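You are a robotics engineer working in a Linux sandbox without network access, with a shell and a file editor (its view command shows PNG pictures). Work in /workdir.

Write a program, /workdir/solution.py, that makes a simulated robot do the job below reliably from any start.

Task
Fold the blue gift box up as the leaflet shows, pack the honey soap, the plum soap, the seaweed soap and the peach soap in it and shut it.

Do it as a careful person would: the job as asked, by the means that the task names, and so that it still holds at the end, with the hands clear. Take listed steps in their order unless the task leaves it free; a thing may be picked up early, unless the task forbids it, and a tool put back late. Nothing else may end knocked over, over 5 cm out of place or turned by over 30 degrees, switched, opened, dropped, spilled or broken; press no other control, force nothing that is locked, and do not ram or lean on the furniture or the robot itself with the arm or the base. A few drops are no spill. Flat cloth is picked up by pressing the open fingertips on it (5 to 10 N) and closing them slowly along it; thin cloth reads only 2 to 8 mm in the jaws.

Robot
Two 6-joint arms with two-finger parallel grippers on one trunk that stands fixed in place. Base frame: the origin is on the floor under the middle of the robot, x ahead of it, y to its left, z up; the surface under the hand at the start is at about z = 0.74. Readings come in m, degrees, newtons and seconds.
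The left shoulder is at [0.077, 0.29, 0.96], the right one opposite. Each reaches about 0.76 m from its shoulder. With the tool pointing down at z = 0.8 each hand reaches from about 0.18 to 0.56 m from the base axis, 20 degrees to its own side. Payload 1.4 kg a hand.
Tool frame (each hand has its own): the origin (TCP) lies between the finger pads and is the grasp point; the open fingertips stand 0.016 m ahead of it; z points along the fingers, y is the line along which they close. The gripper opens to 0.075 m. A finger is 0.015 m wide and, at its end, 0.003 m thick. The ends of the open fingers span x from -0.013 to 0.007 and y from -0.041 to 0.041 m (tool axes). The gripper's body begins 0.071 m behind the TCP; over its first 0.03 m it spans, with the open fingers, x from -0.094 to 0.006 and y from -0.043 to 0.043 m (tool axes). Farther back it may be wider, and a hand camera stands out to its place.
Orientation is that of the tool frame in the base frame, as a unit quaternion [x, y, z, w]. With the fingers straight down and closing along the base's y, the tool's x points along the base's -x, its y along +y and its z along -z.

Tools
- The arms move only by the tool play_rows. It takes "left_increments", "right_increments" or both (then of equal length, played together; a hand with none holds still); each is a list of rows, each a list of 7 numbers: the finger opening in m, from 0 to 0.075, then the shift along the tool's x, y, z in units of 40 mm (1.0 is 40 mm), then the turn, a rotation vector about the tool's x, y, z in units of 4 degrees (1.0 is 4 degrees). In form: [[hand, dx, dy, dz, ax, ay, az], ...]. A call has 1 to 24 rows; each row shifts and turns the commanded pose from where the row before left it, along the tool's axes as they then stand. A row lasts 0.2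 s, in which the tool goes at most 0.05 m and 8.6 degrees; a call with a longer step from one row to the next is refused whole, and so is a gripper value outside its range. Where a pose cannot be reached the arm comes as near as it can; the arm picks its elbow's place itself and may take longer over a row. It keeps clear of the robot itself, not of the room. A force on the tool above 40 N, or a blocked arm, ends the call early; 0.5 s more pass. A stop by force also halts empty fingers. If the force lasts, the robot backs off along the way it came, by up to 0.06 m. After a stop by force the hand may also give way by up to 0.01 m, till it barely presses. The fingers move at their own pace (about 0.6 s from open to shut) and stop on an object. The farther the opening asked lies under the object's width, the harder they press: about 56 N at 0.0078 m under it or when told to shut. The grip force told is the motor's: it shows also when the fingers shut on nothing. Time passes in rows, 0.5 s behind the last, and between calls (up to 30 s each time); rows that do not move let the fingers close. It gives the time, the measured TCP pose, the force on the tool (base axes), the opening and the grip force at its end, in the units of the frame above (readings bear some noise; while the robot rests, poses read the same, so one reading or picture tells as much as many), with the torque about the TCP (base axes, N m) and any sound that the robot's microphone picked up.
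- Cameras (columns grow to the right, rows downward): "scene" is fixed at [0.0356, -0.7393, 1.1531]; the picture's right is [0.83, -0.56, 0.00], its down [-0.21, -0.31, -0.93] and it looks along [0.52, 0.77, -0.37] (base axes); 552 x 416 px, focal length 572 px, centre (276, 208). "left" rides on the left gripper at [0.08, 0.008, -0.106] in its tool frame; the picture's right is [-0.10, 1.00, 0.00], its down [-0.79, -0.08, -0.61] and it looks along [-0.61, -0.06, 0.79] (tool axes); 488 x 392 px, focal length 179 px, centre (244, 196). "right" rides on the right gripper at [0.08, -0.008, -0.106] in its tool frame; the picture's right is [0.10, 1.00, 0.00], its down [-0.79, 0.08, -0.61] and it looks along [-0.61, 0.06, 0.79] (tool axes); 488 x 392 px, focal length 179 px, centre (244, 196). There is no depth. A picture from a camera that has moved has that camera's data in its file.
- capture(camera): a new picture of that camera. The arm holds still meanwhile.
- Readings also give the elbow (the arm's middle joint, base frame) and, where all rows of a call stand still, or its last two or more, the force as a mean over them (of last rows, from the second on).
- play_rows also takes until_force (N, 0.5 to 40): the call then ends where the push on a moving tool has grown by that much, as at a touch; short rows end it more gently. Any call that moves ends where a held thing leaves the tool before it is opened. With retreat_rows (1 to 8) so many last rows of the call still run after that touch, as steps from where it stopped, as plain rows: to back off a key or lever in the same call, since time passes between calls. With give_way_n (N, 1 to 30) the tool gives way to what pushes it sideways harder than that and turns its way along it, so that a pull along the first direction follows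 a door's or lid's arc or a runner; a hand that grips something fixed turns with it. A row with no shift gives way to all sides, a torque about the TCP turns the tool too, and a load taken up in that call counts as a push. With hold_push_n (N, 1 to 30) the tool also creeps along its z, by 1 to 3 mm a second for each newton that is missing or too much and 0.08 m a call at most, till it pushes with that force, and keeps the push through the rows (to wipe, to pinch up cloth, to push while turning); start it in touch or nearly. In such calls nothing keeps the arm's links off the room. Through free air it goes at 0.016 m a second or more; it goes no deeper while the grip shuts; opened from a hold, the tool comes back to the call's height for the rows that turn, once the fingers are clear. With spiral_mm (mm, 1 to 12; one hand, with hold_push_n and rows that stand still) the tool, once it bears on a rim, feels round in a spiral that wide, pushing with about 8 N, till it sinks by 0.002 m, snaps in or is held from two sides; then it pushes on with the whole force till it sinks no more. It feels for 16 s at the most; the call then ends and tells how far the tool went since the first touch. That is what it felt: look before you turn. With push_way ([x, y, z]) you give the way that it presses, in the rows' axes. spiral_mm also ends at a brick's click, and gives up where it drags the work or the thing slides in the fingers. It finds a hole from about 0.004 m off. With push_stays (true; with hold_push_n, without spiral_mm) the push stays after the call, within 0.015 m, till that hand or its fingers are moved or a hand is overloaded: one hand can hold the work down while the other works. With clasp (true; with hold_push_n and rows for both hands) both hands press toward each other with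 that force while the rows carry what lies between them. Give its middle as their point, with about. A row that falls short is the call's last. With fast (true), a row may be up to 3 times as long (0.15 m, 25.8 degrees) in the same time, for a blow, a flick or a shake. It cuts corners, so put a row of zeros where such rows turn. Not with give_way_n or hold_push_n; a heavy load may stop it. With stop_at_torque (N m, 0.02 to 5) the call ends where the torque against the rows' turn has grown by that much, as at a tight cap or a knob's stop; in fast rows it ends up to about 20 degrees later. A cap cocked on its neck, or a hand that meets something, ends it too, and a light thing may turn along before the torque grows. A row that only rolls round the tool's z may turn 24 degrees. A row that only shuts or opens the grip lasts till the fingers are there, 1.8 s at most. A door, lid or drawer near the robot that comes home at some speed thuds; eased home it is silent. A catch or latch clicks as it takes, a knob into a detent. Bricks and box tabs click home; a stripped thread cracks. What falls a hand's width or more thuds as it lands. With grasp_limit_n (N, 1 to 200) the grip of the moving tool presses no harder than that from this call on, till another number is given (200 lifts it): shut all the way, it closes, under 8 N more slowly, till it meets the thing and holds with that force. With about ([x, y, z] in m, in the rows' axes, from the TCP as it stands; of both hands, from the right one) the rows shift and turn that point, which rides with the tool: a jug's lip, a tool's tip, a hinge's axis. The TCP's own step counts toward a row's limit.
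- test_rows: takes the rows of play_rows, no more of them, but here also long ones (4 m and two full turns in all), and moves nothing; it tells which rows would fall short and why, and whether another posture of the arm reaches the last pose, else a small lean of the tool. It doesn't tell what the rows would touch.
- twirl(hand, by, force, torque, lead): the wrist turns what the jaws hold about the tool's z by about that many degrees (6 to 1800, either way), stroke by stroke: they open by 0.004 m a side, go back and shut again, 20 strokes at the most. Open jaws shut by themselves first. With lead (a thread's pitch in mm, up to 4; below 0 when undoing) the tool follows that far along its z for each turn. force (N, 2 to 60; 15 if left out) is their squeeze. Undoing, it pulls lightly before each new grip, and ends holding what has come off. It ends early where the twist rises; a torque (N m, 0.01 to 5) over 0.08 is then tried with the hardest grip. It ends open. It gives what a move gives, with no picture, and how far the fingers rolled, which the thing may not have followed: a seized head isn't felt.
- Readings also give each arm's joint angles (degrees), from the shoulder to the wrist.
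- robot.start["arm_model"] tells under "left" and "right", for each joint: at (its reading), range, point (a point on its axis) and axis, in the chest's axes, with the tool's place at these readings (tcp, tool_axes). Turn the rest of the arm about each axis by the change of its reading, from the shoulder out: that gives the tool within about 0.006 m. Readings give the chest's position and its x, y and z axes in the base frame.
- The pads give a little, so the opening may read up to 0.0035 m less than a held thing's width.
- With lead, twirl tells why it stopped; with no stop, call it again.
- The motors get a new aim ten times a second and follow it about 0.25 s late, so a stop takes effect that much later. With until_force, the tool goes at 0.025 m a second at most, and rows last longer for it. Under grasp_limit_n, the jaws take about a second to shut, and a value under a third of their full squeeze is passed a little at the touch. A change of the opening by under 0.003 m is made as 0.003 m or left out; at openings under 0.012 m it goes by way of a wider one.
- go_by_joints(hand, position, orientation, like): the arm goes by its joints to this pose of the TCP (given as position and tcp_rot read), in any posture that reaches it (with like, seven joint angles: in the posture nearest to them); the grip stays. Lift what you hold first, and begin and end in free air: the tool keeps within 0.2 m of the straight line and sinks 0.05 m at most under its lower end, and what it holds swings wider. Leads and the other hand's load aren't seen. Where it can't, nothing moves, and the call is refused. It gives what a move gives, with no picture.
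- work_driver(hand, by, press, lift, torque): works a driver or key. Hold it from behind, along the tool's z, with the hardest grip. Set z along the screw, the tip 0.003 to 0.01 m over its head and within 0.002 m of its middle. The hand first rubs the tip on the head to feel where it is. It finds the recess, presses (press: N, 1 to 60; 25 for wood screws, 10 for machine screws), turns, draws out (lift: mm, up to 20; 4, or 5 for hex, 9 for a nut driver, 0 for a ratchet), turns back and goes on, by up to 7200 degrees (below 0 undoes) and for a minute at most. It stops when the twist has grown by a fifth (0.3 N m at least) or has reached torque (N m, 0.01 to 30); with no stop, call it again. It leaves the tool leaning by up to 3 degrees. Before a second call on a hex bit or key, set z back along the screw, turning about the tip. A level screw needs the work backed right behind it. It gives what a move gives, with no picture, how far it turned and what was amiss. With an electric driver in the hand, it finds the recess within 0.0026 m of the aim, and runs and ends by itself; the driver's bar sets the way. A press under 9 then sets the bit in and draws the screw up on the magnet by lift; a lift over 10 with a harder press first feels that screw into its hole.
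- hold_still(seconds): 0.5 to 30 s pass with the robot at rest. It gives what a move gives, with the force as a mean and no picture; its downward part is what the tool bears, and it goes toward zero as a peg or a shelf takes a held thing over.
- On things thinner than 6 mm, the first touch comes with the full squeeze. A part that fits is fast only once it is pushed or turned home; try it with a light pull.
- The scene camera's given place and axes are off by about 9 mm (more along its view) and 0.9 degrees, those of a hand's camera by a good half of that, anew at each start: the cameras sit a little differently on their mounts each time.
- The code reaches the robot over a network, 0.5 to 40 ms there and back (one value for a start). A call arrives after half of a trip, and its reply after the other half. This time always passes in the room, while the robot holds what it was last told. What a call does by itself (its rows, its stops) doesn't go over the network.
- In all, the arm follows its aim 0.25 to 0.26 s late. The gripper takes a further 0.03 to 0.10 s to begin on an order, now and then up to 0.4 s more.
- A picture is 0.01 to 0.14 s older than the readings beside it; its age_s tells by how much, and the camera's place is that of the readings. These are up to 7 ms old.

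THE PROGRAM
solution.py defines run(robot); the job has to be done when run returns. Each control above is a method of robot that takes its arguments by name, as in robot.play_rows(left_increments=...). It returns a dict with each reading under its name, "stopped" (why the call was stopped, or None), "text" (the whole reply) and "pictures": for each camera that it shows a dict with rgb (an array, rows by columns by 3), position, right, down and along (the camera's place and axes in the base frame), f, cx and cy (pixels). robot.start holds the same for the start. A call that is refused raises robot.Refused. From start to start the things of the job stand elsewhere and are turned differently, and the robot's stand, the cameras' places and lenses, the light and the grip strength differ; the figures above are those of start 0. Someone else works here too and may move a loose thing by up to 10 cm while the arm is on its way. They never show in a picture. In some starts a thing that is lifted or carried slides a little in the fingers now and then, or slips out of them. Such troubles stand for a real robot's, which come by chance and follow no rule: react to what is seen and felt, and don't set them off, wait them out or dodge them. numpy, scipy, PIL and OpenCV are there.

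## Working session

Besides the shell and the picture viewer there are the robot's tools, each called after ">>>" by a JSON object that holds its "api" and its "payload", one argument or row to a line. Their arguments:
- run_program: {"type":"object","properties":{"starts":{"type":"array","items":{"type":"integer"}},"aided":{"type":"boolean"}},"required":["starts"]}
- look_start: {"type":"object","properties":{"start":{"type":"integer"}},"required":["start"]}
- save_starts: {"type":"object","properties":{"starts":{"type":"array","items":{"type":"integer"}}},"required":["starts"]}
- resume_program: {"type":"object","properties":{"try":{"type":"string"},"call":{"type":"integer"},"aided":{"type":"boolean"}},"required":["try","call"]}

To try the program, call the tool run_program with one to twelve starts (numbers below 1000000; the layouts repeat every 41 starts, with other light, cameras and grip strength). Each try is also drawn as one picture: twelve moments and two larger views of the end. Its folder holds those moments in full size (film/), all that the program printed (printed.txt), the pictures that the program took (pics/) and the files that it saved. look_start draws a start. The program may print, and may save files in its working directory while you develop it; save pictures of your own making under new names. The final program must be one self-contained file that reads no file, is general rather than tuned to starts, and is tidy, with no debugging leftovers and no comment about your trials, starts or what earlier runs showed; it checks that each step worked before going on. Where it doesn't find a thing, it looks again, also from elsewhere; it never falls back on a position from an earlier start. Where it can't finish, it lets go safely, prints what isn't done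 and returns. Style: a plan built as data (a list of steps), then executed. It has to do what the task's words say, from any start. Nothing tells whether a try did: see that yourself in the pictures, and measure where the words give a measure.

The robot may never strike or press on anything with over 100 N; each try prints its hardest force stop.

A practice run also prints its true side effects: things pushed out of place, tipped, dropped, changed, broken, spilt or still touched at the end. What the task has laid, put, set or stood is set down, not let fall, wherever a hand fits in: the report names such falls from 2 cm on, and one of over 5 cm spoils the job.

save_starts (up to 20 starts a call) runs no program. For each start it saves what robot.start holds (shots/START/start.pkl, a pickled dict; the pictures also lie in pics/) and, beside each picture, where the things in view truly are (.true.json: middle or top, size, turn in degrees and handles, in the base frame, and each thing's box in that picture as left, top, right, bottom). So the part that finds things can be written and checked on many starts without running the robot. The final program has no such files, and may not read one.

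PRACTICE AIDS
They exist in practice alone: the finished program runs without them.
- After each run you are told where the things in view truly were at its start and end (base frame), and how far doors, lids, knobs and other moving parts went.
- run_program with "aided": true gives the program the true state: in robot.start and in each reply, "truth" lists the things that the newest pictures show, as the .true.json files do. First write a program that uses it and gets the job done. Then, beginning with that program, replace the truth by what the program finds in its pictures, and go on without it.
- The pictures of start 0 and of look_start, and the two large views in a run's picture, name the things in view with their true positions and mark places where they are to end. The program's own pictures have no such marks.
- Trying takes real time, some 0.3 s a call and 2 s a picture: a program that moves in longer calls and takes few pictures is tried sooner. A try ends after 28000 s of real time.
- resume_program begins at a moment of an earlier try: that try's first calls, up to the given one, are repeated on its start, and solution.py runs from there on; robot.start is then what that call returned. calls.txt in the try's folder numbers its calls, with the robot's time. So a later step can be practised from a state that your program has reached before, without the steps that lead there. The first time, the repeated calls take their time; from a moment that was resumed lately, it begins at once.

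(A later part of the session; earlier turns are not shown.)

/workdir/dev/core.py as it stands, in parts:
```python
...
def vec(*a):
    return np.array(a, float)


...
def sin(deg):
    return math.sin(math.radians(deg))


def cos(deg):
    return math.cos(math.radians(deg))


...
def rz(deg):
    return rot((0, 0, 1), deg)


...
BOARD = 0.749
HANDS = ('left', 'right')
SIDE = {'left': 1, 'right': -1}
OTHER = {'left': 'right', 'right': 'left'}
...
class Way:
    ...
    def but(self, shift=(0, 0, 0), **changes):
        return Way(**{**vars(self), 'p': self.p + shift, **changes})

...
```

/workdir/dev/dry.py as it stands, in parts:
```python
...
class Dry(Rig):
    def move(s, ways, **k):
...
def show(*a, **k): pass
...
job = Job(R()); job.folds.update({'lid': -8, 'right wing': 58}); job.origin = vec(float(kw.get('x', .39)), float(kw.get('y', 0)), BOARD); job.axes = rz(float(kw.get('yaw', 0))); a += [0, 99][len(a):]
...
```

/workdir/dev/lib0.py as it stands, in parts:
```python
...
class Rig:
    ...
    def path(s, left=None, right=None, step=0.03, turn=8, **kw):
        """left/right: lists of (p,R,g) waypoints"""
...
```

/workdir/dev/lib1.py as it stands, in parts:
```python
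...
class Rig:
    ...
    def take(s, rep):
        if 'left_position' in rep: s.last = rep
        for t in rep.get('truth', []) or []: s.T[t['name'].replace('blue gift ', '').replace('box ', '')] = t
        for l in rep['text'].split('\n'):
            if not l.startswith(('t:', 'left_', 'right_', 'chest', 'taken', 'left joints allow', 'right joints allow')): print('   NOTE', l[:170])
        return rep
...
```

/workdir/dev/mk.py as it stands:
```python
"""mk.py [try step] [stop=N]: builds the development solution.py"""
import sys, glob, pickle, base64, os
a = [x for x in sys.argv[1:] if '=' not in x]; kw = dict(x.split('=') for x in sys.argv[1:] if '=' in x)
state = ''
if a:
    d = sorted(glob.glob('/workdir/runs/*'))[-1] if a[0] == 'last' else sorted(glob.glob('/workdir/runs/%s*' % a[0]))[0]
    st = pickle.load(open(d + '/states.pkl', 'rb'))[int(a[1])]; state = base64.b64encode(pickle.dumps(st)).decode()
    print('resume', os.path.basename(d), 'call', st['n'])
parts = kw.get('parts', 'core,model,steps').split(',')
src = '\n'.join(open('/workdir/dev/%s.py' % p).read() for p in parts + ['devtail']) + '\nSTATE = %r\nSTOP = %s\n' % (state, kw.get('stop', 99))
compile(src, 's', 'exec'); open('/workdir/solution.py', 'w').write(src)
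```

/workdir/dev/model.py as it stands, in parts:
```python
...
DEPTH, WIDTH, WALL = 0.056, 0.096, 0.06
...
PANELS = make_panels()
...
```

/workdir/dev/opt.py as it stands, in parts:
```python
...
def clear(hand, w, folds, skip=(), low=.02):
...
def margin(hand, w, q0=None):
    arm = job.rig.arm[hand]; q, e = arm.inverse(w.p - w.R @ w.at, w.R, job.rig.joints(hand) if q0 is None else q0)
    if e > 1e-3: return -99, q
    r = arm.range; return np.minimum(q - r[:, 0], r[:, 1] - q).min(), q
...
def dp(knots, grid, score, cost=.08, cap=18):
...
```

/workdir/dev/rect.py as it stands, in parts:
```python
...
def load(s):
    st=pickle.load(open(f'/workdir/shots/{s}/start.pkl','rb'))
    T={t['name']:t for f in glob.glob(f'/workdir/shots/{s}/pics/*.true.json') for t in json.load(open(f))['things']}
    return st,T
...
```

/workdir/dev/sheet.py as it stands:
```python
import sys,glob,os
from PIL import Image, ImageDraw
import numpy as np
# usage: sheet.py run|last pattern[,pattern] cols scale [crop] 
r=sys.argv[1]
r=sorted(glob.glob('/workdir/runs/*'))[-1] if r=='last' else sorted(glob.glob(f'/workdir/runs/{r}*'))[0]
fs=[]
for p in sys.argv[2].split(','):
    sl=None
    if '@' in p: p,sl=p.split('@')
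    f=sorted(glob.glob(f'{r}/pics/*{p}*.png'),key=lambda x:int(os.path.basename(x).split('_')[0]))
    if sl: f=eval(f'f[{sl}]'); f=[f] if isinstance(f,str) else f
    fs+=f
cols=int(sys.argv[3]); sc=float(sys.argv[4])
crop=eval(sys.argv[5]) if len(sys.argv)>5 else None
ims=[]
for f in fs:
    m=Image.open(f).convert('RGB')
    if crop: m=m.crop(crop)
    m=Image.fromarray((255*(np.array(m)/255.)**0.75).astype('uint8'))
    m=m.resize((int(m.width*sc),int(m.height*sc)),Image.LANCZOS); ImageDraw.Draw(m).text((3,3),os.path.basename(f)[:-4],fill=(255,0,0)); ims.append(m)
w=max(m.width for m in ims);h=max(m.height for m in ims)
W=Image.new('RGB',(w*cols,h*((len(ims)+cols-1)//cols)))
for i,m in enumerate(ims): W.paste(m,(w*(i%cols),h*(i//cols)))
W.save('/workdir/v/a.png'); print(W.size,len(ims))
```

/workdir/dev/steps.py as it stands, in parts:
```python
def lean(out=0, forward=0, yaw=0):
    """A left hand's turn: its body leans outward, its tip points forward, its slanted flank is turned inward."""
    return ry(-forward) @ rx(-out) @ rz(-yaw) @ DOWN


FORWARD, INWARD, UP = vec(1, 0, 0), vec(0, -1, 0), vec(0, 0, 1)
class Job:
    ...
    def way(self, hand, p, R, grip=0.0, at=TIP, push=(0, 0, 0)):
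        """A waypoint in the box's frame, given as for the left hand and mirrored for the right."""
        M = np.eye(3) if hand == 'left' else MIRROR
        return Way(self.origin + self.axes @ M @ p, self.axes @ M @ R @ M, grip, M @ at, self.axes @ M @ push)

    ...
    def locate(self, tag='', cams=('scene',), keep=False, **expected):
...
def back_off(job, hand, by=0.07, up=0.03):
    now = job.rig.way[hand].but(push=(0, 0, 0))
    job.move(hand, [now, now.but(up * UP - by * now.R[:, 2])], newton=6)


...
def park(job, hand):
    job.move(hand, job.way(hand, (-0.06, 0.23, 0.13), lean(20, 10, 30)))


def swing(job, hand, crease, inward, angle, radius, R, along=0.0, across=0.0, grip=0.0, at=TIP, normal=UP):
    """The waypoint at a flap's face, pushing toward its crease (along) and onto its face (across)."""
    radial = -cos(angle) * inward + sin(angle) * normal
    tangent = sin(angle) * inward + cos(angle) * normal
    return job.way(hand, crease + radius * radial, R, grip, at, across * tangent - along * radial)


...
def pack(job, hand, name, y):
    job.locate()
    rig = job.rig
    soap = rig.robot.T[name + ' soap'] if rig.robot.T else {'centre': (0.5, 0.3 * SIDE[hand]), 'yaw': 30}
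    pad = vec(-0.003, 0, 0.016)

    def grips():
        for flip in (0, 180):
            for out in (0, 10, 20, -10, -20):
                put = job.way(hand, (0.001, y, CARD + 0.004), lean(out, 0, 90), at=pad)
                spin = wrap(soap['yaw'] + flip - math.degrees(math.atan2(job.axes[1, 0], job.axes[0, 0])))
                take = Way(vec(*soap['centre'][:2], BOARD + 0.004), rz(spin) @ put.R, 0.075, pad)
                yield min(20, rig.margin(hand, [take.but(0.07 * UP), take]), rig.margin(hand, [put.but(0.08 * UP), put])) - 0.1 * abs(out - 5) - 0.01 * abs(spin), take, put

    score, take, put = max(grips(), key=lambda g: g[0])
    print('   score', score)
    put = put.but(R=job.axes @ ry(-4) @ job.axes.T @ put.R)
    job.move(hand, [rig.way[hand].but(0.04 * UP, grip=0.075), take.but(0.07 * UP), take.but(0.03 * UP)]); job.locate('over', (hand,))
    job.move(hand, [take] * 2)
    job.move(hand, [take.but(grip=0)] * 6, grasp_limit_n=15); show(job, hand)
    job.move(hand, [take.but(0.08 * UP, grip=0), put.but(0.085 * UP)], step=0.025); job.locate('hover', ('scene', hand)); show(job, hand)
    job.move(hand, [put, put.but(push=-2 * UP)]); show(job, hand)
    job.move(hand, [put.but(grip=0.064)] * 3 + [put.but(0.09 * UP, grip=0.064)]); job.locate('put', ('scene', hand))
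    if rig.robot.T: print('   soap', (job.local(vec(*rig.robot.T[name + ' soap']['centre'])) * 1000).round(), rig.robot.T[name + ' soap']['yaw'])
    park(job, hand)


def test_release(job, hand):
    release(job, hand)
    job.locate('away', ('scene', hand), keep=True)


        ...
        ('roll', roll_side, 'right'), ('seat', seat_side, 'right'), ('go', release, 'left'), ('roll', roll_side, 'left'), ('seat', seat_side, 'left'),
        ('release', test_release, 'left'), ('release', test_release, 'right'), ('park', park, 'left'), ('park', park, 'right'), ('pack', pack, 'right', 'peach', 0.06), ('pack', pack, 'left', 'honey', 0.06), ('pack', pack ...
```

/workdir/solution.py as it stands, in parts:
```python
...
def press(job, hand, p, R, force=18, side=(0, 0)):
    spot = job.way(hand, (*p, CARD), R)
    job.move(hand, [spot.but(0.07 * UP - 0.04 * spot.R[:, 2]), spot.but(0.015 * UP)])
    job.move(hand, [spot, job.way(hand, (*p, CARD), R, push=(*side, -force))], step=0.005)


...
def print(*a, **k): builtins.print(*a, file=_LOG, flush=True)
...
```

```bash
cd /workdir
grep -n -A22 "^def hold_lid\|^def on_lid" runs/046_start23/solution.py | head -50; grep -A6 "hold lid\|STEP 1[78]" runs/048_start23/log.txt | cut -c1-170 | head -20; python3 - <<'E'
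import sys; sys.path.insert(0,'dev')
import pickle,numpy as np
m=pickle.load(open('shots/0/start.pkl','rb'))['arm_model']['left']
print(np.array(m['range']), m['at'])
E
```

```text
541:def on_lid(job, hand, hinge, lid, grip=0.0, back=0.0, push=(0, 0, 0)):
542-    """Jaws on the lid from its side. The working point lies on the lid's crease."""
543-    slope = vec(cos(lid), 0, sin(lid))
544-    z, x = cos(28) * INWARD - sin(28) * slope, -sin(28) * INWARD - cos(28) * slope
545-    R = np.array([x, np.cross(z, x), z]).T
546-    return job.way(hand, hinge - 0.038 * INWARD - back * z, R, grip, (0.045 * INWARD - 0.052 * slope) @ R, push)
547-
548-
549-def lid_hinge(wall):
550-    return vec(DEPTH + WALL * cos(wall), 0, WALL * sin(wall))
551-
552-
553:def hold_lid(job, hand):
554-    job.locate()
555-    wall, roll = job.folds['back'], 80
556-    lid = wall + job.folds.get('lid', 0)
557-    hinge = lid_hinge(wall) + 0.052 * vec(cos(lid) - cos(roll), 0, sin(lid) - sin(roll))
558-    job.move(hand, [on_lid(job, hand, hinge, roll + 6, 0.07, 0.085).but(0.02 * UP), on_lid(job, hand, hinge, roll + 2, 0.07, 0.07)])
559-    job.move(hand, on_lid(job, hand, hinge, roll, 0.07), step=0.015)
560-    job.move(hand, [on_lid(job, hand, lid_hinge(wall), roll)] * 6, grasp_limit_n=50); show(job, hand); job.locate('pinched', ('scene', hand), keep=True)
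561-
562-
563-def set_back(job, hand, wall, lid, push):
564-    job.move(hand, [on_lid(job, hand, lid_hinge(wall), lid, push=(push[0], 0, 0)), on_lid(job, hand, lid_hinge(wall), lid, push=push)], step=0.008, turn=5)
565-    show(job, hand); job.locate('set', ('scene', hand), back=wall, lid=lid - wall)
566-
567-
568-def flatten_wing(job, hand):
569-    job.locate()
570-    wall = job.folds['back']
571-    lid = wall + job.folds['lid']
572-
573-    def at(a, force=0):
574-        slope, normal = vec(cos(lid), 0, sin(lid)), vec(-sin(lid), 0, cos(lid))
575-        return swing(job, hand, lid_hinge(wall) - 0.0878 * INWARD + 0.062 * slope, INWARD, a, 0.036, lean(35, 25, 60), 0, -force, normal=normal)
STEP 17 set #193
 t334  l [63. 38. 60.] err [10.  4. -4.] F [-2.3 -0.2 -7.5] g1.1
  #196 set bw=70 fw=90 lfe=91 liw=24 l=11 rfe=90 riw=20 rlw=27 rwt=1 [0.399, -0.022, 0.75] -97.0 
STEP 18 go #196
STEP 19 wing #198
  #199  bw=70 fw=90 lfe=91 liw=24 l=11 rfe=90 riw=20 rlw=27 rwt=1 [0.399, -0.022, 0.75] -97.0 
 t340  r [  95. -123.  116.] err [-2.  1.  1.] F [ 0.9 -0.  -0.6] g0.0
  #203 pushed bw=69 fw=90 lfe=91 liw=24 l=12 rfe=90 riw=20 rlw=-17 rwt=1 [0.398, -0.022, 0.75] -96.0 
  #207 rel bw=68 fw=90 lfe=91 liw=24 l=12 rfe=90 riw=20 rlw=-4 rwt=1 [0.398, -0.022, 0.75] -96.0 
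STEP 20 ear #207
[[-148.  173.]
 [ -88.  118.]
 [   0.    0.]
 [   2.  175.]
 [ -88.   88.]
 [   2.  178.]
 [-118.  118.]] [30.74, 15.23, 0.0, 91.46, 72.95, 89.65, 30.65]
```

```bash
cd /workdir; cat > /tmp/o1.py <<'E'
exec(open('/workdir/dev/opt.py').read())
job.origin=vec(.39,0,BOARD); job.axes=np.eye(3)
F0={k:90 for k in PANELS if any(w in k for w in ('outer','top','inner','ear','front','back'))}
def lidax(l): return vec(DEPTH,0,WALL), vec(-sin(l),0,cos(l)), vec(-cos(l),0,-sin(l))
for l in (0,10,20,30):
  for d in (15,28,40):
    h,s,n=lidax(l); z=cos(d)*INWARD-sin(d)*s; x=-sin(d)*INWARD-cos(d)*s
    out=[]
    for f in (1,-1):
        R=np.array([f*x,np.cross(z,f*x),z]).T
        w=job.way('left',h+.065*s-.07*INWARD,R,.0)
        m,q=margin('left',w); m2,_=margin('left',w.but(-.09*w.R[:,2]))
        out.append((round(m),round(m2),q.round().astype(int).tolist()))
    print(l,d,out)
grid=list(itertools.product(range(20,76,10),range(-20,50,10),(0,30,60,90,120)))
l=20; h,s,n=lidax(l)
def sc(a,g):
    w=swing(job,'right',h+.11*s-.055*INWARD,-s,a,.036,lean(*g),normal=n)
    m,q=margin('right',w)
    if m<0: return -20
    f=dict(F0,lid=l,tuck=max(a,0)+22 if a>=0 else 0)
    return min(m,clear('right',w,f)[0]*1.5)
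dp([-25,0,30,60,90,120,140],grid,sc)
E
python3 /tmp/o1.py
```

```text
0 15 [(16, 13, [10, 31, 112, 5, 18, -57]), (5, 14, [6, 45, 111, 2, 16, 113])]
0 28 [(29, 26, [13, 29, 104, 24, 31, -63]), (13, 26, [7, 40, 107, 20, 29, 105])]
0 40 [(41, 30, [17, 29, 97, 34, 43, -64]), (14, 30, [9, 35, 104, 30, 41, 104])]
10 15 [(18, 13, [10, 26, 122, -9, 20, -58]), (6, 13, [6, 44, 117, -12, 17, 112])]
10 28 [(31, 26, [14, 22, 117, 8, 33, -64]), (13, 26, [7, 36, 117, 5, 30, 105])]
10 40 [(45, 40, [19, 20, 112, 18, 47, -64]), (14, 30, [10, 30, 116, 14, 43, 104])]
20 15 [(20, 12, [11, 24, 131, -23, 22, -60]), (8, 12, [7, 43, 123, -25, 18, 110])]
20 28 [(34, 27, [16, 17, 129, -8, 36, -64]), (14, 25, [8, 33, 125, -10, 31, 104])]
20 40 [(49, 41, [21, 14, 125, 3, 51, -64]), (14, 30, [10, 26, 126, -2, 44, 104])]
30 15 [(21, 11, [12, 23, 140, -38, 23, -63]), (10, 11, [7, 44, 127, -38, 19, 108])]
30 28 [(36, 27, [17, 14, 139, -24, 39, -66]), (15, 24, [8, 33, 132, -26, 33, 103])]
30 40 [(38, 35, [23, 10, 137, -14, 55, -65]), (15, 30, [11, 24, 135, -19, 46, 103])]
-25 [20.  0. 90.] 18.0
0 [20.  0. 90.] 18.0
30 [20.  0. 90.] 18.0
60 [20.  0. 90.] 18.0
90 [20.  0. 90.] 18.0
120 [20. 10. 90.] 18.0
140 [20. 20. 90.] 16.5
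```

```bash
cd /workdir; python3 - <<'E'
s=open('dev/steps.py').read()
s=s.replace("""    job.move(hand, [take.but(0.08 * UP, grip=0), put.but(0.085 * UP)], step=0.025)""","""    gates = [job.way(hand, (x, y, 0.09), lean(10, 0, 75), at=pad) for x, y in ((-0.01, 0.25), (-0.015, 0.12))]
    job.move(hand, [take.but(0.08 * UP, grip=0), *gates, put.but(0.08 * UP)], step=0.03)""")
s=s.replace("""put.but(0.09 * UP, grip=0.064)]); job.locate""","""put.but(0.08 * UP, grip=0.064)]); job.locate""")
s=s.replace("""['yaw'])
    park(job, hand)
""","""['yaw'])
    job.move(hand, [gate.but(grip=0.064) for gate in gates[::-1]])
""")
s=s.replace("def test_release(job, hand):",'''def lid_axes(lid):
    """The lid's crease, the way up the lid and its inward normal."""
    return vec(DEPTH, 0, WALL), vec(-sin(lid), 0, cos(lid)), vec(-cos(lid), 0, -sin(lid))


def hold_lid(job, hand):
    job.locate()
    park(job, OTHER[hand])

    def at(lid, grip=0.0, back=0.0, force=0):
        crease, up, _ = lid_axes(lid)
        z, x = cos(30) * INWARD - sin(30) * up, -sin(30) * INWARD - cos(30) * up
        return job.way(hand, crease + 0.055 * up - 0.07 * INWARD - back * z, np.array([x, np.cross(z, x), z]).T, grip, push=-force * up)

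    job.move(hand, [at(0, 0.07, 0.11), at(-3, 0.07, 0.08)])
    job.move(hand, at(-3, 0.07), step=0.015)
    job.move(hand, [at(-3)] * 6, grasp_limit_n=50); show(job, hand); job.locate('pinched', ('scene', hand), keep=True)
    job.move(hand, [at(15, force=3), at(15, force=7)], turn=5); show(job, hand); job.locate('held', ('scene', hand), lid=15)


def fold_tuck(job, hand):
    def at(a, force=0):
        crease, up, normal = lid_axes(np.interp(a, (0, 30, 90), (15, 22, 15)))
        return swing(job, hand, crease + 0.11 * up - 0.01 * INWARD, -up, a, 0.036, lean(28, np.interp(a, (20, 130), (-3, 24)), 90), 0, force, normal=normal)

    start = at(-45)
    job.move(hand, [start.but(0.06 * UP + job.axes @ (0, SIDE[hand] * 0.11, 0)), start.but(0.045 * UP), start])
    job.move(hand, [at(0)] + [at(a, a / 30) for a in (20, 40, 60)], step=0.01); show(job, hand); job.locate(60, ('scene', hand), keep=True)
    job.move(hand, [at(a, 2) for a in (80, 100, 118)], step=0.01); show(job, hand); job.locate(118, ('scene', hand), keep=True)
    job.move(hand, [at(a) for a in (90, 60, 30)], step=0.015)
    back_off(job, hand, 0.03, 0.02)
    job.move(hand, job.way(hand, (-0.03, 0.22, 0.2), lean(30, 20, 60)))
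    job.locate('rel', ('scene', hand), tuck=62)


def free_lid(job, hand):
    now = job.rig.way[hand].but(push=(0, 0, 0))
    job.move(hand, [now] + [now.but(grip=0.06)] * 3, newton=6)
    back_off(job, hand, 0.11, 0.0)
    job.locate('free', ('scene', hand), lid=3)


def fold_wings(job):
    job.locate()

    def at(hand, a, lid, force=0, gap=0.0):
        crease, up, normal = lid_axes(lid)
        edge = lambda a, r: r * (sin(a) * normal - cos(a) * INWARD)
        reach = edge(a, 0.032) if a > 45 else edge(a, 0.048) - edge(45, 0.016)
        press = cos(max(a, 45)) * normal + sin(max(a, 45)) * INWARD
        R = rz(-45) @ lean(0, np.interp(lid, (25, 58), (55, 42)))
        return job.way(hand, crease + 0.062 * up - 0.0878 * INWARD + reach - (0.005 + gap) * press, R, push=force * press)

    def both(tag, path, **k):
        job.rig.move({h: [at(h, *p) for p in path] for h in HANDS}, **k)
        for h in HANDS: show(job, h)
        job.locate(tag, ('scene', 'left', 'right'), keep=True)

    starts = {h: at(h, -12, -3, gap=0.012) for h in HANDS}
    job.rig.move({h: [w.but(-0.07 * w.R[:, 2]), w] for h, w in starts.items()}, step=0.02)
    both(15, [(-5, 3), (5, 12, 0.2), (15, 22, 0.4)], step=0.01)
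    both(60, [(30, 25, 0.8), (45, 25, 1), (60, 25, 1.2)], step=0.01)
    both(100, [(80, 25, 1.4), (100, 25, 1.6)], step=0.01)
    both('low', [(100, lid, 1.6) for lid in (35, 45, 57)], step=0.008)
    both('off', [(90, 57), (70, 57, 0, 0.025)], step=0.01)
    job.folds.update({'lid': 55, 'left wing': 88, 'right wing': 88})


def shut_lid(job, hand):
    other = OTHER[hand]
    job.rig.move({h: job.way(h, (-0.02, 0.17, 0.17), lean(30, 20, 60)) for h in HANDS})
    job.locate()

    def top(lid, force=0, lift=0.0):
        crease, up, normal = lid_axes(lid)
        return job.way(hand, crease + 0.085 * up - 0.035 * INWARD - (0.003 + lift) * normal, lean(30, 0, 90), push=force * normal)

    def tuck(lid, slope, force=0):
        crease, up, _ = lid_axes(lid)
        return swing(job, other, crease + 0.11 * up - 0.045 * INWARD, -UP, slope, 0.024, lean(30, 35, 90), 0, force, normal=-FORWARD)

    def go(tag, ways, **k):
        job.rig.move(ways, **k)
        for h in ways: show(job, h)
        job.locate(tag, ('scene', other), keep=True)

    go('top', {hand: [top(20, 0, 0.02).but(job.axes @ (0, SIDE[hand] * 0.08, 0)), top(20, 0, 0.02), top(35), top(52, 0.5)]}, step=0.015)
    go('tuck', {other: [tuck(52, 70).but(0.03 * UP)] + [tuck(52, a, 1.5 * (a > 120)) for a in (90, 110, 130, 150, 168, 184)]}, step=0.012)
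    go('in', {hand: [top(lid, 1) for lid in (58, 65, 72)], other: [tuck(lid, 184, 1.5) for lid in (58, 65, 72)]}, step=0.005)
    job.move(other, [tuck(72, 150), tuck(72, 110).but(job.axes @ (-0.03, SIDE[other] * 0.03, 0.03))])
    go('home', {hand: [top(80, 1.5), top(90, 3), top(90, 8)]}, step=0.005)
    go('off', {hand: [top(90), top(90, 0, 0.07)]}, step=0.01)


def test_release(job, hand):''')
s=s.replace("('pack', pack, 'left', 'seaweed', 0.02)]","('pack', pack, 'left', 'seaweed', 0.02),\n        ('hold lid', hold_lid, 'left'), ('tuck', fold_tuck, 'right'), ('free', free_lid, 'left'), ('wings', fold_wings), ('shut', shut_lid, 'right')]")
open('dev/steps.py','w').write(s)
E
python3 dev/dry.py 30 40 | uniq; python3 dev/mk.py 065 30
```

```text
   ridge [-0.026  0.093  0.064]
30 pack
   score 18.0
31 pack
   score 19.2
32 pack
   score 18.0
33 pack
   score 19.2
34 hold lid
35 tuck
    fold_tuck 417 {'r J4': 1}
36 free
37 wings
38 shut
    go 473 {'GAP': 11}
    shut_lid 480 {'GAP': 18}
resume 065_start23 call 334
```

```bash
cd /workdir; python3 - <<'E'
s=open('dev/steps.py').read()
s=s.replace("[start.but(0.06 * UP + job.axes @ (0, SIDE[hand] * 0.11, 0)), start.but(0.045 * UP), start]","[start.but(job.axes @ (0.005, SIDE[hand] * 0.19, 0)), start.but(job.axes @ (0.005, 0, 0))]")
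s=s.replace("0.085 * up - 0.035 * INWARD - (0.003 + lift) * normal, lean(30, 0, 90)","0.085 * up - 0.04 * INWARD - (0.003 + lift) * normal, lean(36, 0, 90)")
s=s.replace("0.11 * up - 0.045 * INWARD, -UP, slope, 0.024, lean(30, 35, 90)","0.11 * up - 0.05 * INWARD, -UP, slope, 0.024, lean(34, 35, 90)")
open('dev/steps.py','w').write(s)
E
python3 dev/dry.py 34 40 all=1| uniq; python3 dev/mk.py 065 30
```

```text
   ridge [-0.026  0.093  0.064]
   score 18.0
   score 19.2
   score 18.0
   score 19.2
34 hold lid
    hold_lid 407 {'l finger/lid': 2, 'l finger/tuck': 6, 'l finger/left wing': 0}
    hold_lid 408 {'l finger/lid': 7, 'l finger/left wing': 0}
35 tuck
    fold_tuck 418 {'r finger/tuck': 0}
36 free
    free_lid 428 {'l finger/lid': 0, 'l finger/tuck': 0, 'l finger/left wing': 0}
    back_off 44 {'l finger/tuck': 2}
37 wings
    both 445 {'r finger/right wing': 1, 'l finger/left wing': 0}
38 shut
    go 473 {'l finger/tuck': 0, 'l finger/lid': 0}
    go 473 {'l finger/lid': 2, 'l finger/tuck': 0, 'r finger/lid': 0, 'r finger/tuck': 0}
    shut_lid 480 {'l finger/tuck': 0}
    go 473 {'r finger/lid': 0, 'r finger/tuck': 0, 'r finger/right wing': 3}
resume 065_start23 call 334
```

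>>> {"api": "resume_program", "payload": {
  "try": "065_start23",
  "call": 334,
  "aided": true
}}

```text
start 23: the program ran to its end; ended at 617 s after 121 calls; force stops 0; side effects: gift box left dust is still touched; gift box flap is still touched; picture: runs/066_start23/film.png
truly, at the start (base frame, m): blue gift box middle [0.444, -0.01, 0.75], turned -90.0 degrees; honey soap middle [0.576, 0.369, 0.758], turned -109.0 degrees; blue gift box inside top [0.448, -0.01, 0.751], turned -90.0 degrees; plum soap middle [0.37, -0.324, 0.758], turned -51.0 degrees; seaweed soap middle [0.493, 0.327, 0.758], turned 129.0 degrees; peach soap middle [0.5, -0.272, 0.758], turned 41.0 degrees; blue gift box right front ear middle [0.36, -0.128, 0.75], turned to -0.0 degrees (shut 90.0, open 0.0); blue gift box front wall middle [0.358, -0.01, 0.75], turned to 0.0 degrees (shut 90.0, open 0.0); blue gift box right outer wall middle [0.444, -0.136, 0.75], turned to 0.0 degrees (shut 90.0, open 0.0); blue gift box right wall top middle [0.444, -0.168, 0.75], turned to -0.0 degrees (shut 90.0, open 0.0); blue gift box left front ear middle [0.36, 0.108, 0.75], turned to -0.0 degrees (shut 90.0, open 0.0); blue gift box right inner wall middle [0.444, -0.2, 0.75], turned to -0.0 degrees (shut 90.0, open 0.0); blue gift box left outer wall middle [0.444, 0.116, 0.75], turned to 0.0 degrees (shut 90.0, open 0.0); blue gift box right back ear middle [0.528, -0.128, 0.75], turned to 0.0 degrees (shut 90.0, open 0.0); blue gift box back wall middle [0.53, -0.01, 0.75], turned to -0.0 degrees (shut 90.0, open 0.0); gift box work board middle [0.528, -0.01, 0.744], turned -90.0 degrees
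truly, at the end (base frame, m): blue gift box middle [0.288, -0.058, 0.767], turned -44.0 degrees; honey soap middle [0.22, -0.033, 0.742], turned -124.0 degrees; blue gift box inside top [0.289, -0.056, 0.77], turned -44.0 degrees; plum soap middle [0.275, -0.085, 0.761], turned 56.0 degrees; seaweed soap middle [0.248, -0.06, 0.752], turned 56.0 degrees; peach soap middle [0.304, -0.113, 0.771], turned -124.0 degrees; blue gift box lid middle [0.245, -0.062, 0.88], turned to 13.2 degrees (shut 90.0, open 0.0); blue gift box right lid wing middle [0.307, -0.14, 0.889], turned to 64.2 degrees (shut 90.0, open 0.0); blue gift box right wall top middle [0.321, -0.138, 0.837], turned to 96.9 degrees (shut 90.0, open 0.0); blue gift box left lid wing middle [0.171, 0.015, 0.861], turned to -21.2 degrees (shut 90.0, open 0.0); blue gift box right outer wall middle [0.339, -0.131, 0.814], turned to 89.6 degrees (shut 90.0, open 0.0); blue gift box back wall middle [0.297, -0.029, 0.822], turned to 91.2 degrees (shut 90.0, open 0.0); blue gift box tuck flap middle [0.193, -0.099, 0.93], turned to 1.9 degrees (shut 90.0, open 0.0); blue gift box left inner wall middle [0.207, -0.006, 0.769], turned to 89.9 degrees (shut 90.0, open 0.0); blue gift box left outer wall middle [0.204, -0.002, 0.768], turned to 89.6 degrees (shut 90.0, open 0.0); blue gift box front wall middle [0.246, -0.105, 0.759], turned to 89.5 degrees (shut 90.0, open 0.0)
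truly, parts that move: blue gift box right front ear turns from 90 (shut) to 0 (open) degrees: -0 at the start, -0 to 90.9 on the way, 89.5 at the end; blue gift box front wall turns from 90 (shut) to 0 (open) degrees: 0 at the start, 0 to 89.5 on the way, 89.5 at the end; blue gift box right outer wall turns from 90 (shut) to 0 (open) degrees: 0 at the start, 0 to 90.4 on the way, 89.6 at the end; blue gift box right wall top turns from 90 (shut) to 0 (open) degrees: -0 at the start, -0 to 99 on the way, 96.9 at the end; blue gift box left front ear turns from 90 (shut) to 0 (open) degrees: -0 at the start, -0 to 91.2 on the way, 89.5 at the end; blue gift box right inner wall turns from 90 (shut) to 0 (open) degrees: -0 at the start, -0 to 116.8 on the way, 87.8 at the end; blue gift box left outer wall turns from 90 (shut) to 0 (open) degrees: 0 at the start, 0 to 90.4 on the way, 89.6 at the end; blue gift box right back ear turns from 90 (shut) to 0 (open) degrees: 0 at the start, 0 to 89.5 on the way, 89.5 at the end
```

```bash
cd /workdir; dev/log | sed -E 's/(bw|fw|lbe|lfe|liw|low|lwt|rbe|rfe|riw|row|rwt)=[-0-9]+ //g'
```

```text
STEP 30 pack #334
  #335  l=-10 rlw=-11 [0.393, -0.016, 0.75] -93.0 
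   score 18.14
  #337 over l=-10 rlw=-11 [0.393, -0.016, 0.75] -93.0 
 t485  r [ 120. -251.    4.] err [1. 1. 0.] F [ 0.  -0.1 -0.2] g53.6
  #343 hover l=-10 rlw=-11 [0.393, -0.016, 0.75] -93.0 
 t491  r [  1. -60.  86.] err [-1. -0.  0.] F [ 0.2 -0.1 -0.1] g53.6
 t494  r [  1. -60.   6.] err [-1.  1.  0.] F [ 0.2 -0.3 -2.2] g53.6
  #347 put l=-10 rlw=-11 [0.393, -0.016, 0.75] -93.0 
   soap [  3. -63.  11.] 176.0
STEP 31 pack #348
  #349  l=-10 rlw=-11 [0.393, -0.016, 0.75] -93.0 
   score 17.76
  #351 over l=-10 rlw=-11 [0.393, -0.016, 0.75] -93.0 
 t507  l [163. 393.   4.] err [ 0. -1.  3.] F [ 0.1  0.1 -0.8] g54.0
  #356 hover l=-10 rlw=-11 [0.393, -0.016, 0.75] -93.0 
 t511  l [ 1. 60. 86.] err [-2.  2.  1.] F [ 0.2 -0.3 -0.8] g54.0
 t514  l [ 1. 60.  6.] err [ 1. -0.  5.] F [ 0.4 -0.7 -4.6] g53.6
  #360 put l=-10 rlw=-11 [0.393, -0.016, 0.75] -93.0 
   soap [ 4. 52. 11.] 177.0
STEP 32 pack #361
  #362  l=-10 rlw=-11 [0.393, -0.016, 0.75] -93.0 
   score 19.02
  #364 over l=-10 rlw=-11 [0.393, -0.016, 0.75] -93.0 
 t526  r [  -7. -310.    4.] err [2. 0. 0.] F [-0.2 -0.1 -0.2] g53.6
  #369 hover l=-10 rlw=-11 [0.393, -0.016, 0.75] -93.0 
 t530  r [  1. -20.  86.] err [ 0. -0.  0.] F [-0.  -0.2 -0. ] g53.6
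 t532  r [  1. -20.   6.] err [2. 2. 3.] F [ 0.3 -0.2 -3.3] g53.6
  #373 put l=-10 rlw=-11 [0.393, -0.016, 0.75] -93.0 
   soap [  6. -24.  11.] -3.0
STEP 33 pack #374
  #375  l=-10 rlw=-11 [0.393, -0.016, 0.75] -93.0 
   score 18.18
  #377 over l=-10 rlw=-11 [0.393, -0.016, 0.75] -93.0 
 t546  l [ 82. 347.   4.] err [ 0. -1.  3.] F [-0.   0.1 -0.9] g54.0
  #383 hover l=-10 rlw=-11 [0.393, -0.016, 0.75] -93.0 
 t553  l [ 1. 20. 86.] err [-2. -0.  0.] F [ 0.1  0.1 -0.1] g53.6
 t556  l [ 1. 20.  6.] err [ 1. -1. 15.] F [ 1.5 -1.  -8.2] g53.6
  #387 put l=-10 rlw=-11 [0.393, -0.016, 0.75] -93.0 
   soap [ 2. 12. 19.] -3.0
STEP 34 hold lid #388
  #389  l=-10 rlw=-11 [0.393, -0.016, 0.75] -93.0 
 t568  l [ 59.  70. 115.] err [-0.  0.  4.] F [ 0.1 -0.7 -1. ] g1.1
  #395 pinched l=2 rlw=-11 [0.398, -0.016, 0.75] -94.0 
 t570  l [ 42.  70. 113.] err [ 1.  2. -3.] F [ 1.2  0.4 -5.9] g1.1
  #398 held l=18 rlw=-11 [0.398, -0.016, 0.75] -94.0 
STEP 35 tuck #398
 t575  r [-14. -10. 171.] err [23.  2. 15.] F [-2.4  0.9 -4.4] g0.0
  #402 60 l=19 rlw=-11 tf=7 [0.399, -0.016, 0.75] -94.0 
 t577  r [  1. -10. 142.] err [32.  8. 39.] F [ 1.   1.8 -7.7] g0.0
  #405 118 l=20 rlw=-11 tf=8 [0.4, -0.016, 0.75] -94.0 
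  #410 rel l=19 rlw=-11 tf=1 [0.397, -0.018, 0.75] -95.0 
STEP 36 free #410
  #414 free l=6 rlw=-11 tf=1 [0.392, -0.016, 0.75] -91.0 
STEP 37 wings #414
  #415  l=6 rlw=-11 tf=1 [0.392, -0.016, 0.75] -91.0 
 t590  l [ 35. 126. 118.] err [ 1.  3. -1.] F [-0.6 -0.8 -0.1] g0.0
 t590  r [  35. -126.  118.] err [ 1. -1. -2.] F [-1.2 -0.4  1.4] g0.0
  #420 15 llw=10 l=12 rlw=21 tf=1 [0.384, -0.017, 0.75] -89.0 
 t592  l [  7. 108. 106.] err [-2.  0. -2.] F [-0.  -1.5 -0.5] g0.0
 t592  r [   7. -108.  106.] err [-1.  1. -0.] F [ 0.1  0.8 -0.3] g0.0
  #424 60 llw=51 l=14 rlw=60 tf=1 [0.384, -0.019, 0.75] -89.0 
 t593  l [  0.  87. 103.] err [ 1. -1.  4.] F [ 1.2 -2.7 -1.7] g0.0
 t593  r [  0. -87. 103.] err [1. 2. 3.] F [ 1.5  2.1 -1.4] g0.0
  #428 100 llw=48 l=10 rlw=118 tf=1 [0.372, -0.032, 0.75] -80.0 
 t595  l [-14.  87.  67.] err [ 3. -9.  8.] F [-0.3 -0.1 -0.5] g0.0
 t595  r [-14. -87.  67.] err [4. 9. 8.] F [ 0.7  0.6 -1.2] g0.0
  #432 low llw=29 l=10 rlw=65 tf=1 [0.378, -0.057, 0.75] -67.0 
 t596  l [ -7. 127.  77.] err [ 0. -2.  0.] F [-0.8  0.6  1.1] g0.0
 t596  r [  -7. -127.   77.] err [2. 2. 1.] F [-0.7 -0.7  1.1] g0.0
  #436 off llw=24 l=6 rlw=64 tf=1 [0.378, -0.057, 0.75] -67.0 
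STEP 38 shut #436
  #438  llw=24 l=6 rlw=64 [0.378, -0.057, 0.75] -67.0 
 t602  r [ -9. -40. 115.] err [ 7. -0.  8.] F [-0.6  1.3 -3.9] g0.0
  #441 top llw=24 l=14 rlw=76 [0.348, -0.005, 0.75] -62.0 
 t608  l [-29.  50. 104.] err [ 7. -7. 17.] F [ 3.2 -0.5 -4.5] g0.0
  #445 tuck llw=20 l=24 rlw=67 tf=12 [0.302, -0.029, 0.762] -32.0 18
 t611  r [-24. -40.  89.] err [ 5. -1.  2.] F [-0.4  0.9 -2.4] g0.0
 t611  l [-47.  50.  70.] err [ 23. -26.  53.] F [  4.1  -1.1 -10.7] g0.0
  #448 in llw=20 l=26 rlw=65 tf=2 [0.301, -0.032, 0.769] -32.0 24
 t614  r [-29. -40.  63.] err [ -4. -13. -16.] F [-0.4  0.4 -1.6] g0.0
  #452 home llw=-21 l=13 rlw=64 tf=2 [0.288, -0.058, 0.767] -44.0 38
 t617  r [-29. -40. 133.] err [ 1. -2. -3.] F [-0.1 -0.   1.1] g0.0
  #455 off llw=-21 l=13 rlw=64 tf=2 [0.288, -0.058, 0.767] -44.0 38
```

```bash
cd /workdir; ls runs/066_start23/pics | grep png | tr '\n' ' ' | tail -c 900; python3 dev/sheet.py last "scene@14:23" 5 1.0 "(130,60,430,330)"
```

```text
391_scene.png 393_right.png 398_scene.png 399_right.png 402_scene.png 403_right.png 405_scene.png 407_left.png 411_scene.png 412_left.png 415_scene.png 416_left.png 418_scene.png 420_right.png 424_scene.png 425_right.png 428_scene.png 429_right.png 431_scene.png 433_left.png 438_scene.png 439_left.png 442_scene.png 443_left.png 445_scene.png 450_scene.png 451_left.png 453_scene.png 454_left.png 457_scene.png 458_right.png 460_scene.png 461_right.png 465_scene.png 466_right.png 469_scene.png 470_left.png 471_scene.png 474_scene.png 475_left.png 476_right.png 478_scene.png 479_left.png 480_right.png 482_scene.png 483_left.png 484_right.png 486_scene.png 487_left.png 488_right.png 490_scene.png 491_left.png 492_right.png 494_scene.png 496_scene.png 497_left.png 500_scene.png 501_left.png 503_scene.png 504_left.png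 507_scene.png 508_left.png 510_scene.png 511_left.png (1500, 540) 9
```

View /workdir/v/a.png

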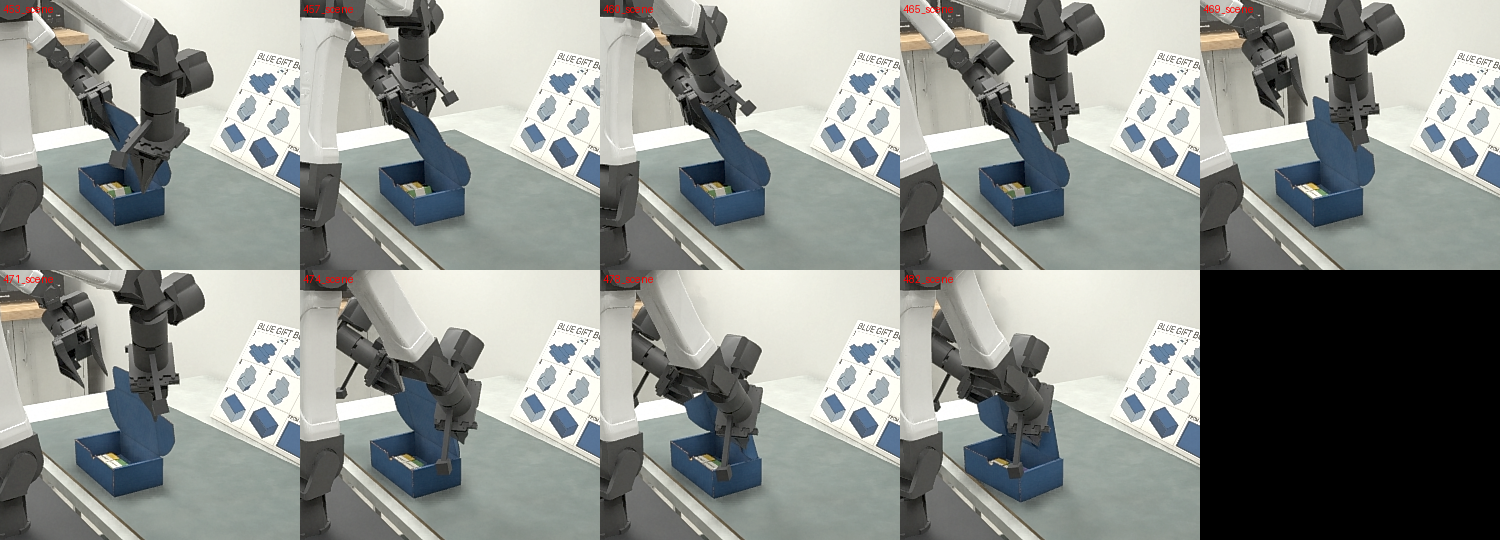

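```bash
cd /workdir; python3 dev/sheet.py last "454_left,458_right,479_left,480_right,483_left,484_right" 3 1.2
```

```text
(1755, 940) 6
```

View /workdir/v/a.png

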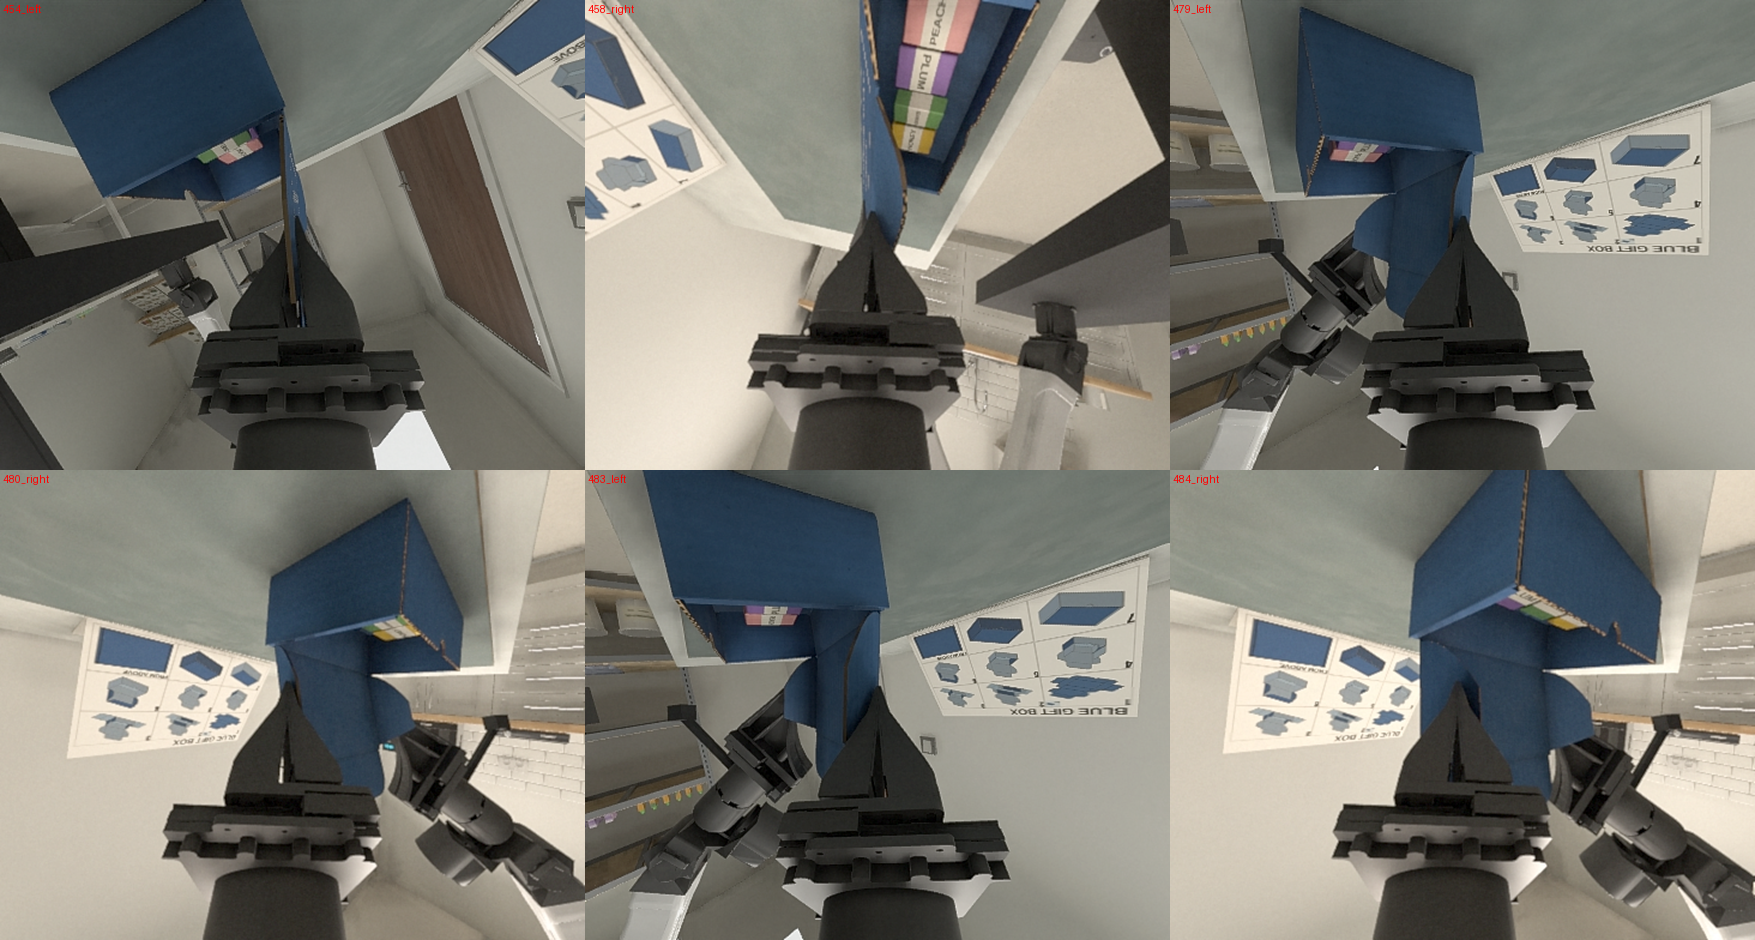

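```bash
cd /workdir; python3 - <<'E'
s=open('dev/steps.py').read()
s=s.replace("z, x = cos(30) * INWARD - sin(30) * up, -sin(30) * INWARD - cos(30) * up","z, x = cos(18) * INWARD - sin(18) * up, -sin(18) * INWARD - cos(18) * up")
s=s.replace("crease + 0.055 * up - 0.07 * INWARD - back * z","crease + 0.05 * up - 0.07 * INWARD - back * z")
s=s.replace("job.move(hand, [at(15, force=3), at(15, force=7)], turn=5)","job.move(hand, [at(8, force=3), at(8, force=7)], turn=5)").replace("('scene', hand), lid=15)","('scene', hand), lid=10)")
s=s.replace("np.interp(a, (0, 30, 90), (15, 22, 15))","np.interp(a, (0, 30, 90), (10, 20, 12))")
s=s.replace("[at(a, a / 30) for a in (20, 40, 60)]","[at(a, 2.5) for a in (20, 40, 60)]").replace("[at(a, 2) for a in (80, 100, 118)]","[at(a, 2.5) for a in (80, 100, 125)]")
a=s.index("def fold_wings("); b=s.index("def test_release(")
s=s[:a]+'''def fold_wing(job, hand):
    job.locate()
    rest = job.folds['lid']

    def at(a, force=0, gap=0.0):
        crease, up, normal = lid_axes(rest + np.interp(a, (-5, 15, 90, 130), (0, 6, 2, -4)))
        edge = lambda a, r: r * (sin(a) * normal - cos(a) * INWARD)
        reach = edge(a, 0.031) if a > 45 else edge(a, 0.046) - edge(45, 0.015)
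        press = cos(max(a, 45)) * normal + sin(max(a, 45)) * INWARD
        R = rz(-np.interp(a, (45, 110), (45, 68))) @ lean(0, np.interp(a, (45, 110), (58, 70)))
        return job.way(hand, crease + 0.054 * up - 0.0878 * INWARD + reach - (0.004 + gap) * press, R, push=force * press)

    start = at(-14, gap=0.012)
    job.move(hand, [start.but(-0.07 * start.R[:, 2]), start], step=0.02)
    job.move(hand, [at(a, 1.2 * (a > 0)) for a in (-5, 10, 25, 45, 60)], step=0.01); show(job, hand); job.locate(60, ('scene', hand), keep=True)
    job.move(hand, [at(a, 1.6) for a in (80, 100, 120, 135)], step=0.01); show(job, hand); job.locate(135, ('scene', hand), keep=True)
    job.move(hand, [at(a) for a in (110, 85, 60)] + [at(50, gap=0.02)], step=0.015)
    back_off(job, hand, 0.06, 0.02)
    job.locate('rel', ('scene', hand), **{hand + ' wing': 72})


def shut_lid(job, hand):
    other = OTHER[hand]
    job.locate()
    rest = job.folds['lid']

    def top(lid, force=0, lift=0.0):
        crease, up, normal = lid_axes(lid)
        return job.way(other, crease + 0.08 * up - 0.04 * INWARD - (0.003 + lift) * normal, lean(36, 0, 90), push=force * normal)

    def tuck(lid, a, force=0, pull=0):
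        crease, up, normal = lid_axes(lid)
        return swing(job, hand, crease + 0.11 * up - 0.045 * INWARD, -up, a, 0.028, lean(34, np.interp(lid + a, (80, 170), (10, 35)), 90), -pull, force, normal=normal)

    def go(tag, ways, **k):
        job.rig.move(ways, **k)
        for h in ways: show(job, h)
        job.locate(tag, ('scene', 'left', 'right'), keep=True)

    start = tuck(rest, 25)
    job.rig.move({other: job.way(other, (0.0, 0.2, 0.17), lean(36, 10, 90)), hand: [start.but(job.axes @ (-0.02, SIDE[hand] * 0.13, 0)), start]})
    go('on', {hand: [tuck(rest, 60), tuck(rest, 85, 1.3, 0.3)]}, step=0.01)
    go(30, {hand: [tuck(lid, 88, 1.5, 0.5) for lid in (rest + 8, 20, 30)]}, step=0.008)
    go(50, {hand: [tuck(lid, 92, 1.6, 0.6) for lid in (40, 50)]}, step=0.008)
    go('top', {other: [top(50, 0, 0.035), top(50, 0.5)]}, step=0.015)
    go('tuck', {other: [top(52, 1), top(55, 2)], hand: [tuck(52, 105, 2.5, 0.5), tuck(55, 122, 3.2, 0.5)]}, step=0.006)
    go('in', {other: [top(lid, 2) for lid in (61, 67, 73)], hand: [tuck(lid, 180 - lid, 3, 0.5) for lid in (61, 67, 70)]}, step=0.005)
    job.move(hand, [tuck(70, 85), tuck(70, 50).but(job.axes @ (-0.02, SIDE[hand] * 0.04, 0.04))])
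    go('home', {other: [top(80, 2.5), top(90, 4), top(90, 9)]}, step=0.005)
    go('off', {other: [top(90), top(90, 0, 0.07)]}, step=0.01)


'''+s[b:]
s=s.replace("('tuck', fold_tuck, 'right'), ('free', free_lid, 'left'), ('wings', fold_wings), ('shut', shut_lid, 'right')]","('wing', fold_wing, 'right'), ('tuck', fold_tuck, 'right'), ('hold', hold_front, 'right'), ('free', free_lid, 'left'),\n        ('wing', fold_wing, 'left'), ('go', release, 'right'), ('shut', shut_lid, 'right')]")
open('dev/steps.py','w').write(s)
E
python3 dev/dry.py 34 42 all=1| uniq | tail -n +6; python3 dev/mk.py 066 34
```

```text
34 hold lid
    hold_lid 407 {'l finger/lid': 2, 'l finger/left wing': 0}
    hold_lid 408 {'l finger/lid': 4, 'l finger/left wing': 0}
35 wing
    fold_wing 446 {'r finger/right wing': 7}
    fold_wing 447 {'r finger/right wing': 0}
36 tuck
    fold_tuck 417 {'r J4': 10}
    fold_tuck 418 {'r finger/tuck': 1}
37 hold
    hold_front 230 {'r palm/tuck': 4}
    hold_front 231 {'r palm/tuck': 3}
    hold_front 232 {'r finger/front': 0, 'r palm/tuck': 3}
38 free
    free_lid 428 {'l finger/lid': 2, 'l finger/left wing': 2}
39 wing
    fold_wing 447 {'l finger/left wing': 0}
    fold_wing 448 {'l finger/tuck': 7}
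    fold_wing 449 {'l finger/left wing': 8}
    back_off 44 {'l finger/left wing': 8}
40 go
    release 238 {'r finger/front': 0, 'r wrist/tuck': 7}
    back_off 44 {'r wrist/tuck': 7}
41 shut
    go 468 {'r finger/tuck': 0}
    go 468 {'l finger/tuck': 0}
    go 468 {'l finger/tuck': 0, 'l palm/tuck': 0}
    go 468 {'l finger/tuck': 0, 'l palm/tuck': 0, 'l palm/left wing': 1}
    go 468 {'l palm/tuck': 0, 'l palm/left wing': 1}
    go 468 {'l palm/tuck': 0, 'l palm/left wing': 3, 'l finger/tuck': 8}
resume 066_start23 call 388
```

```bash
cd /workdir; python3 - <<'E'
s=open('dev/steps.py').read()
s=s.replace("('hold', hold_front, 'right'), ('free', free_lid, 'left'),\n","('free', free_lid, 'left'), ('hold', hold_front, 'right'),\n")
open('dev/steps.py','w').write(s)
E
python3 dev/dry.py 37 38 | uniq | tail -n +6; python3 dev/mk.py 066 34
```

```text
37 free
38 hold
    hold_front 231 {'r wrist/tuck': 7}
    hold_front 232 {'r wrist/tuck': 7}
resume 066_start23 call 388
```

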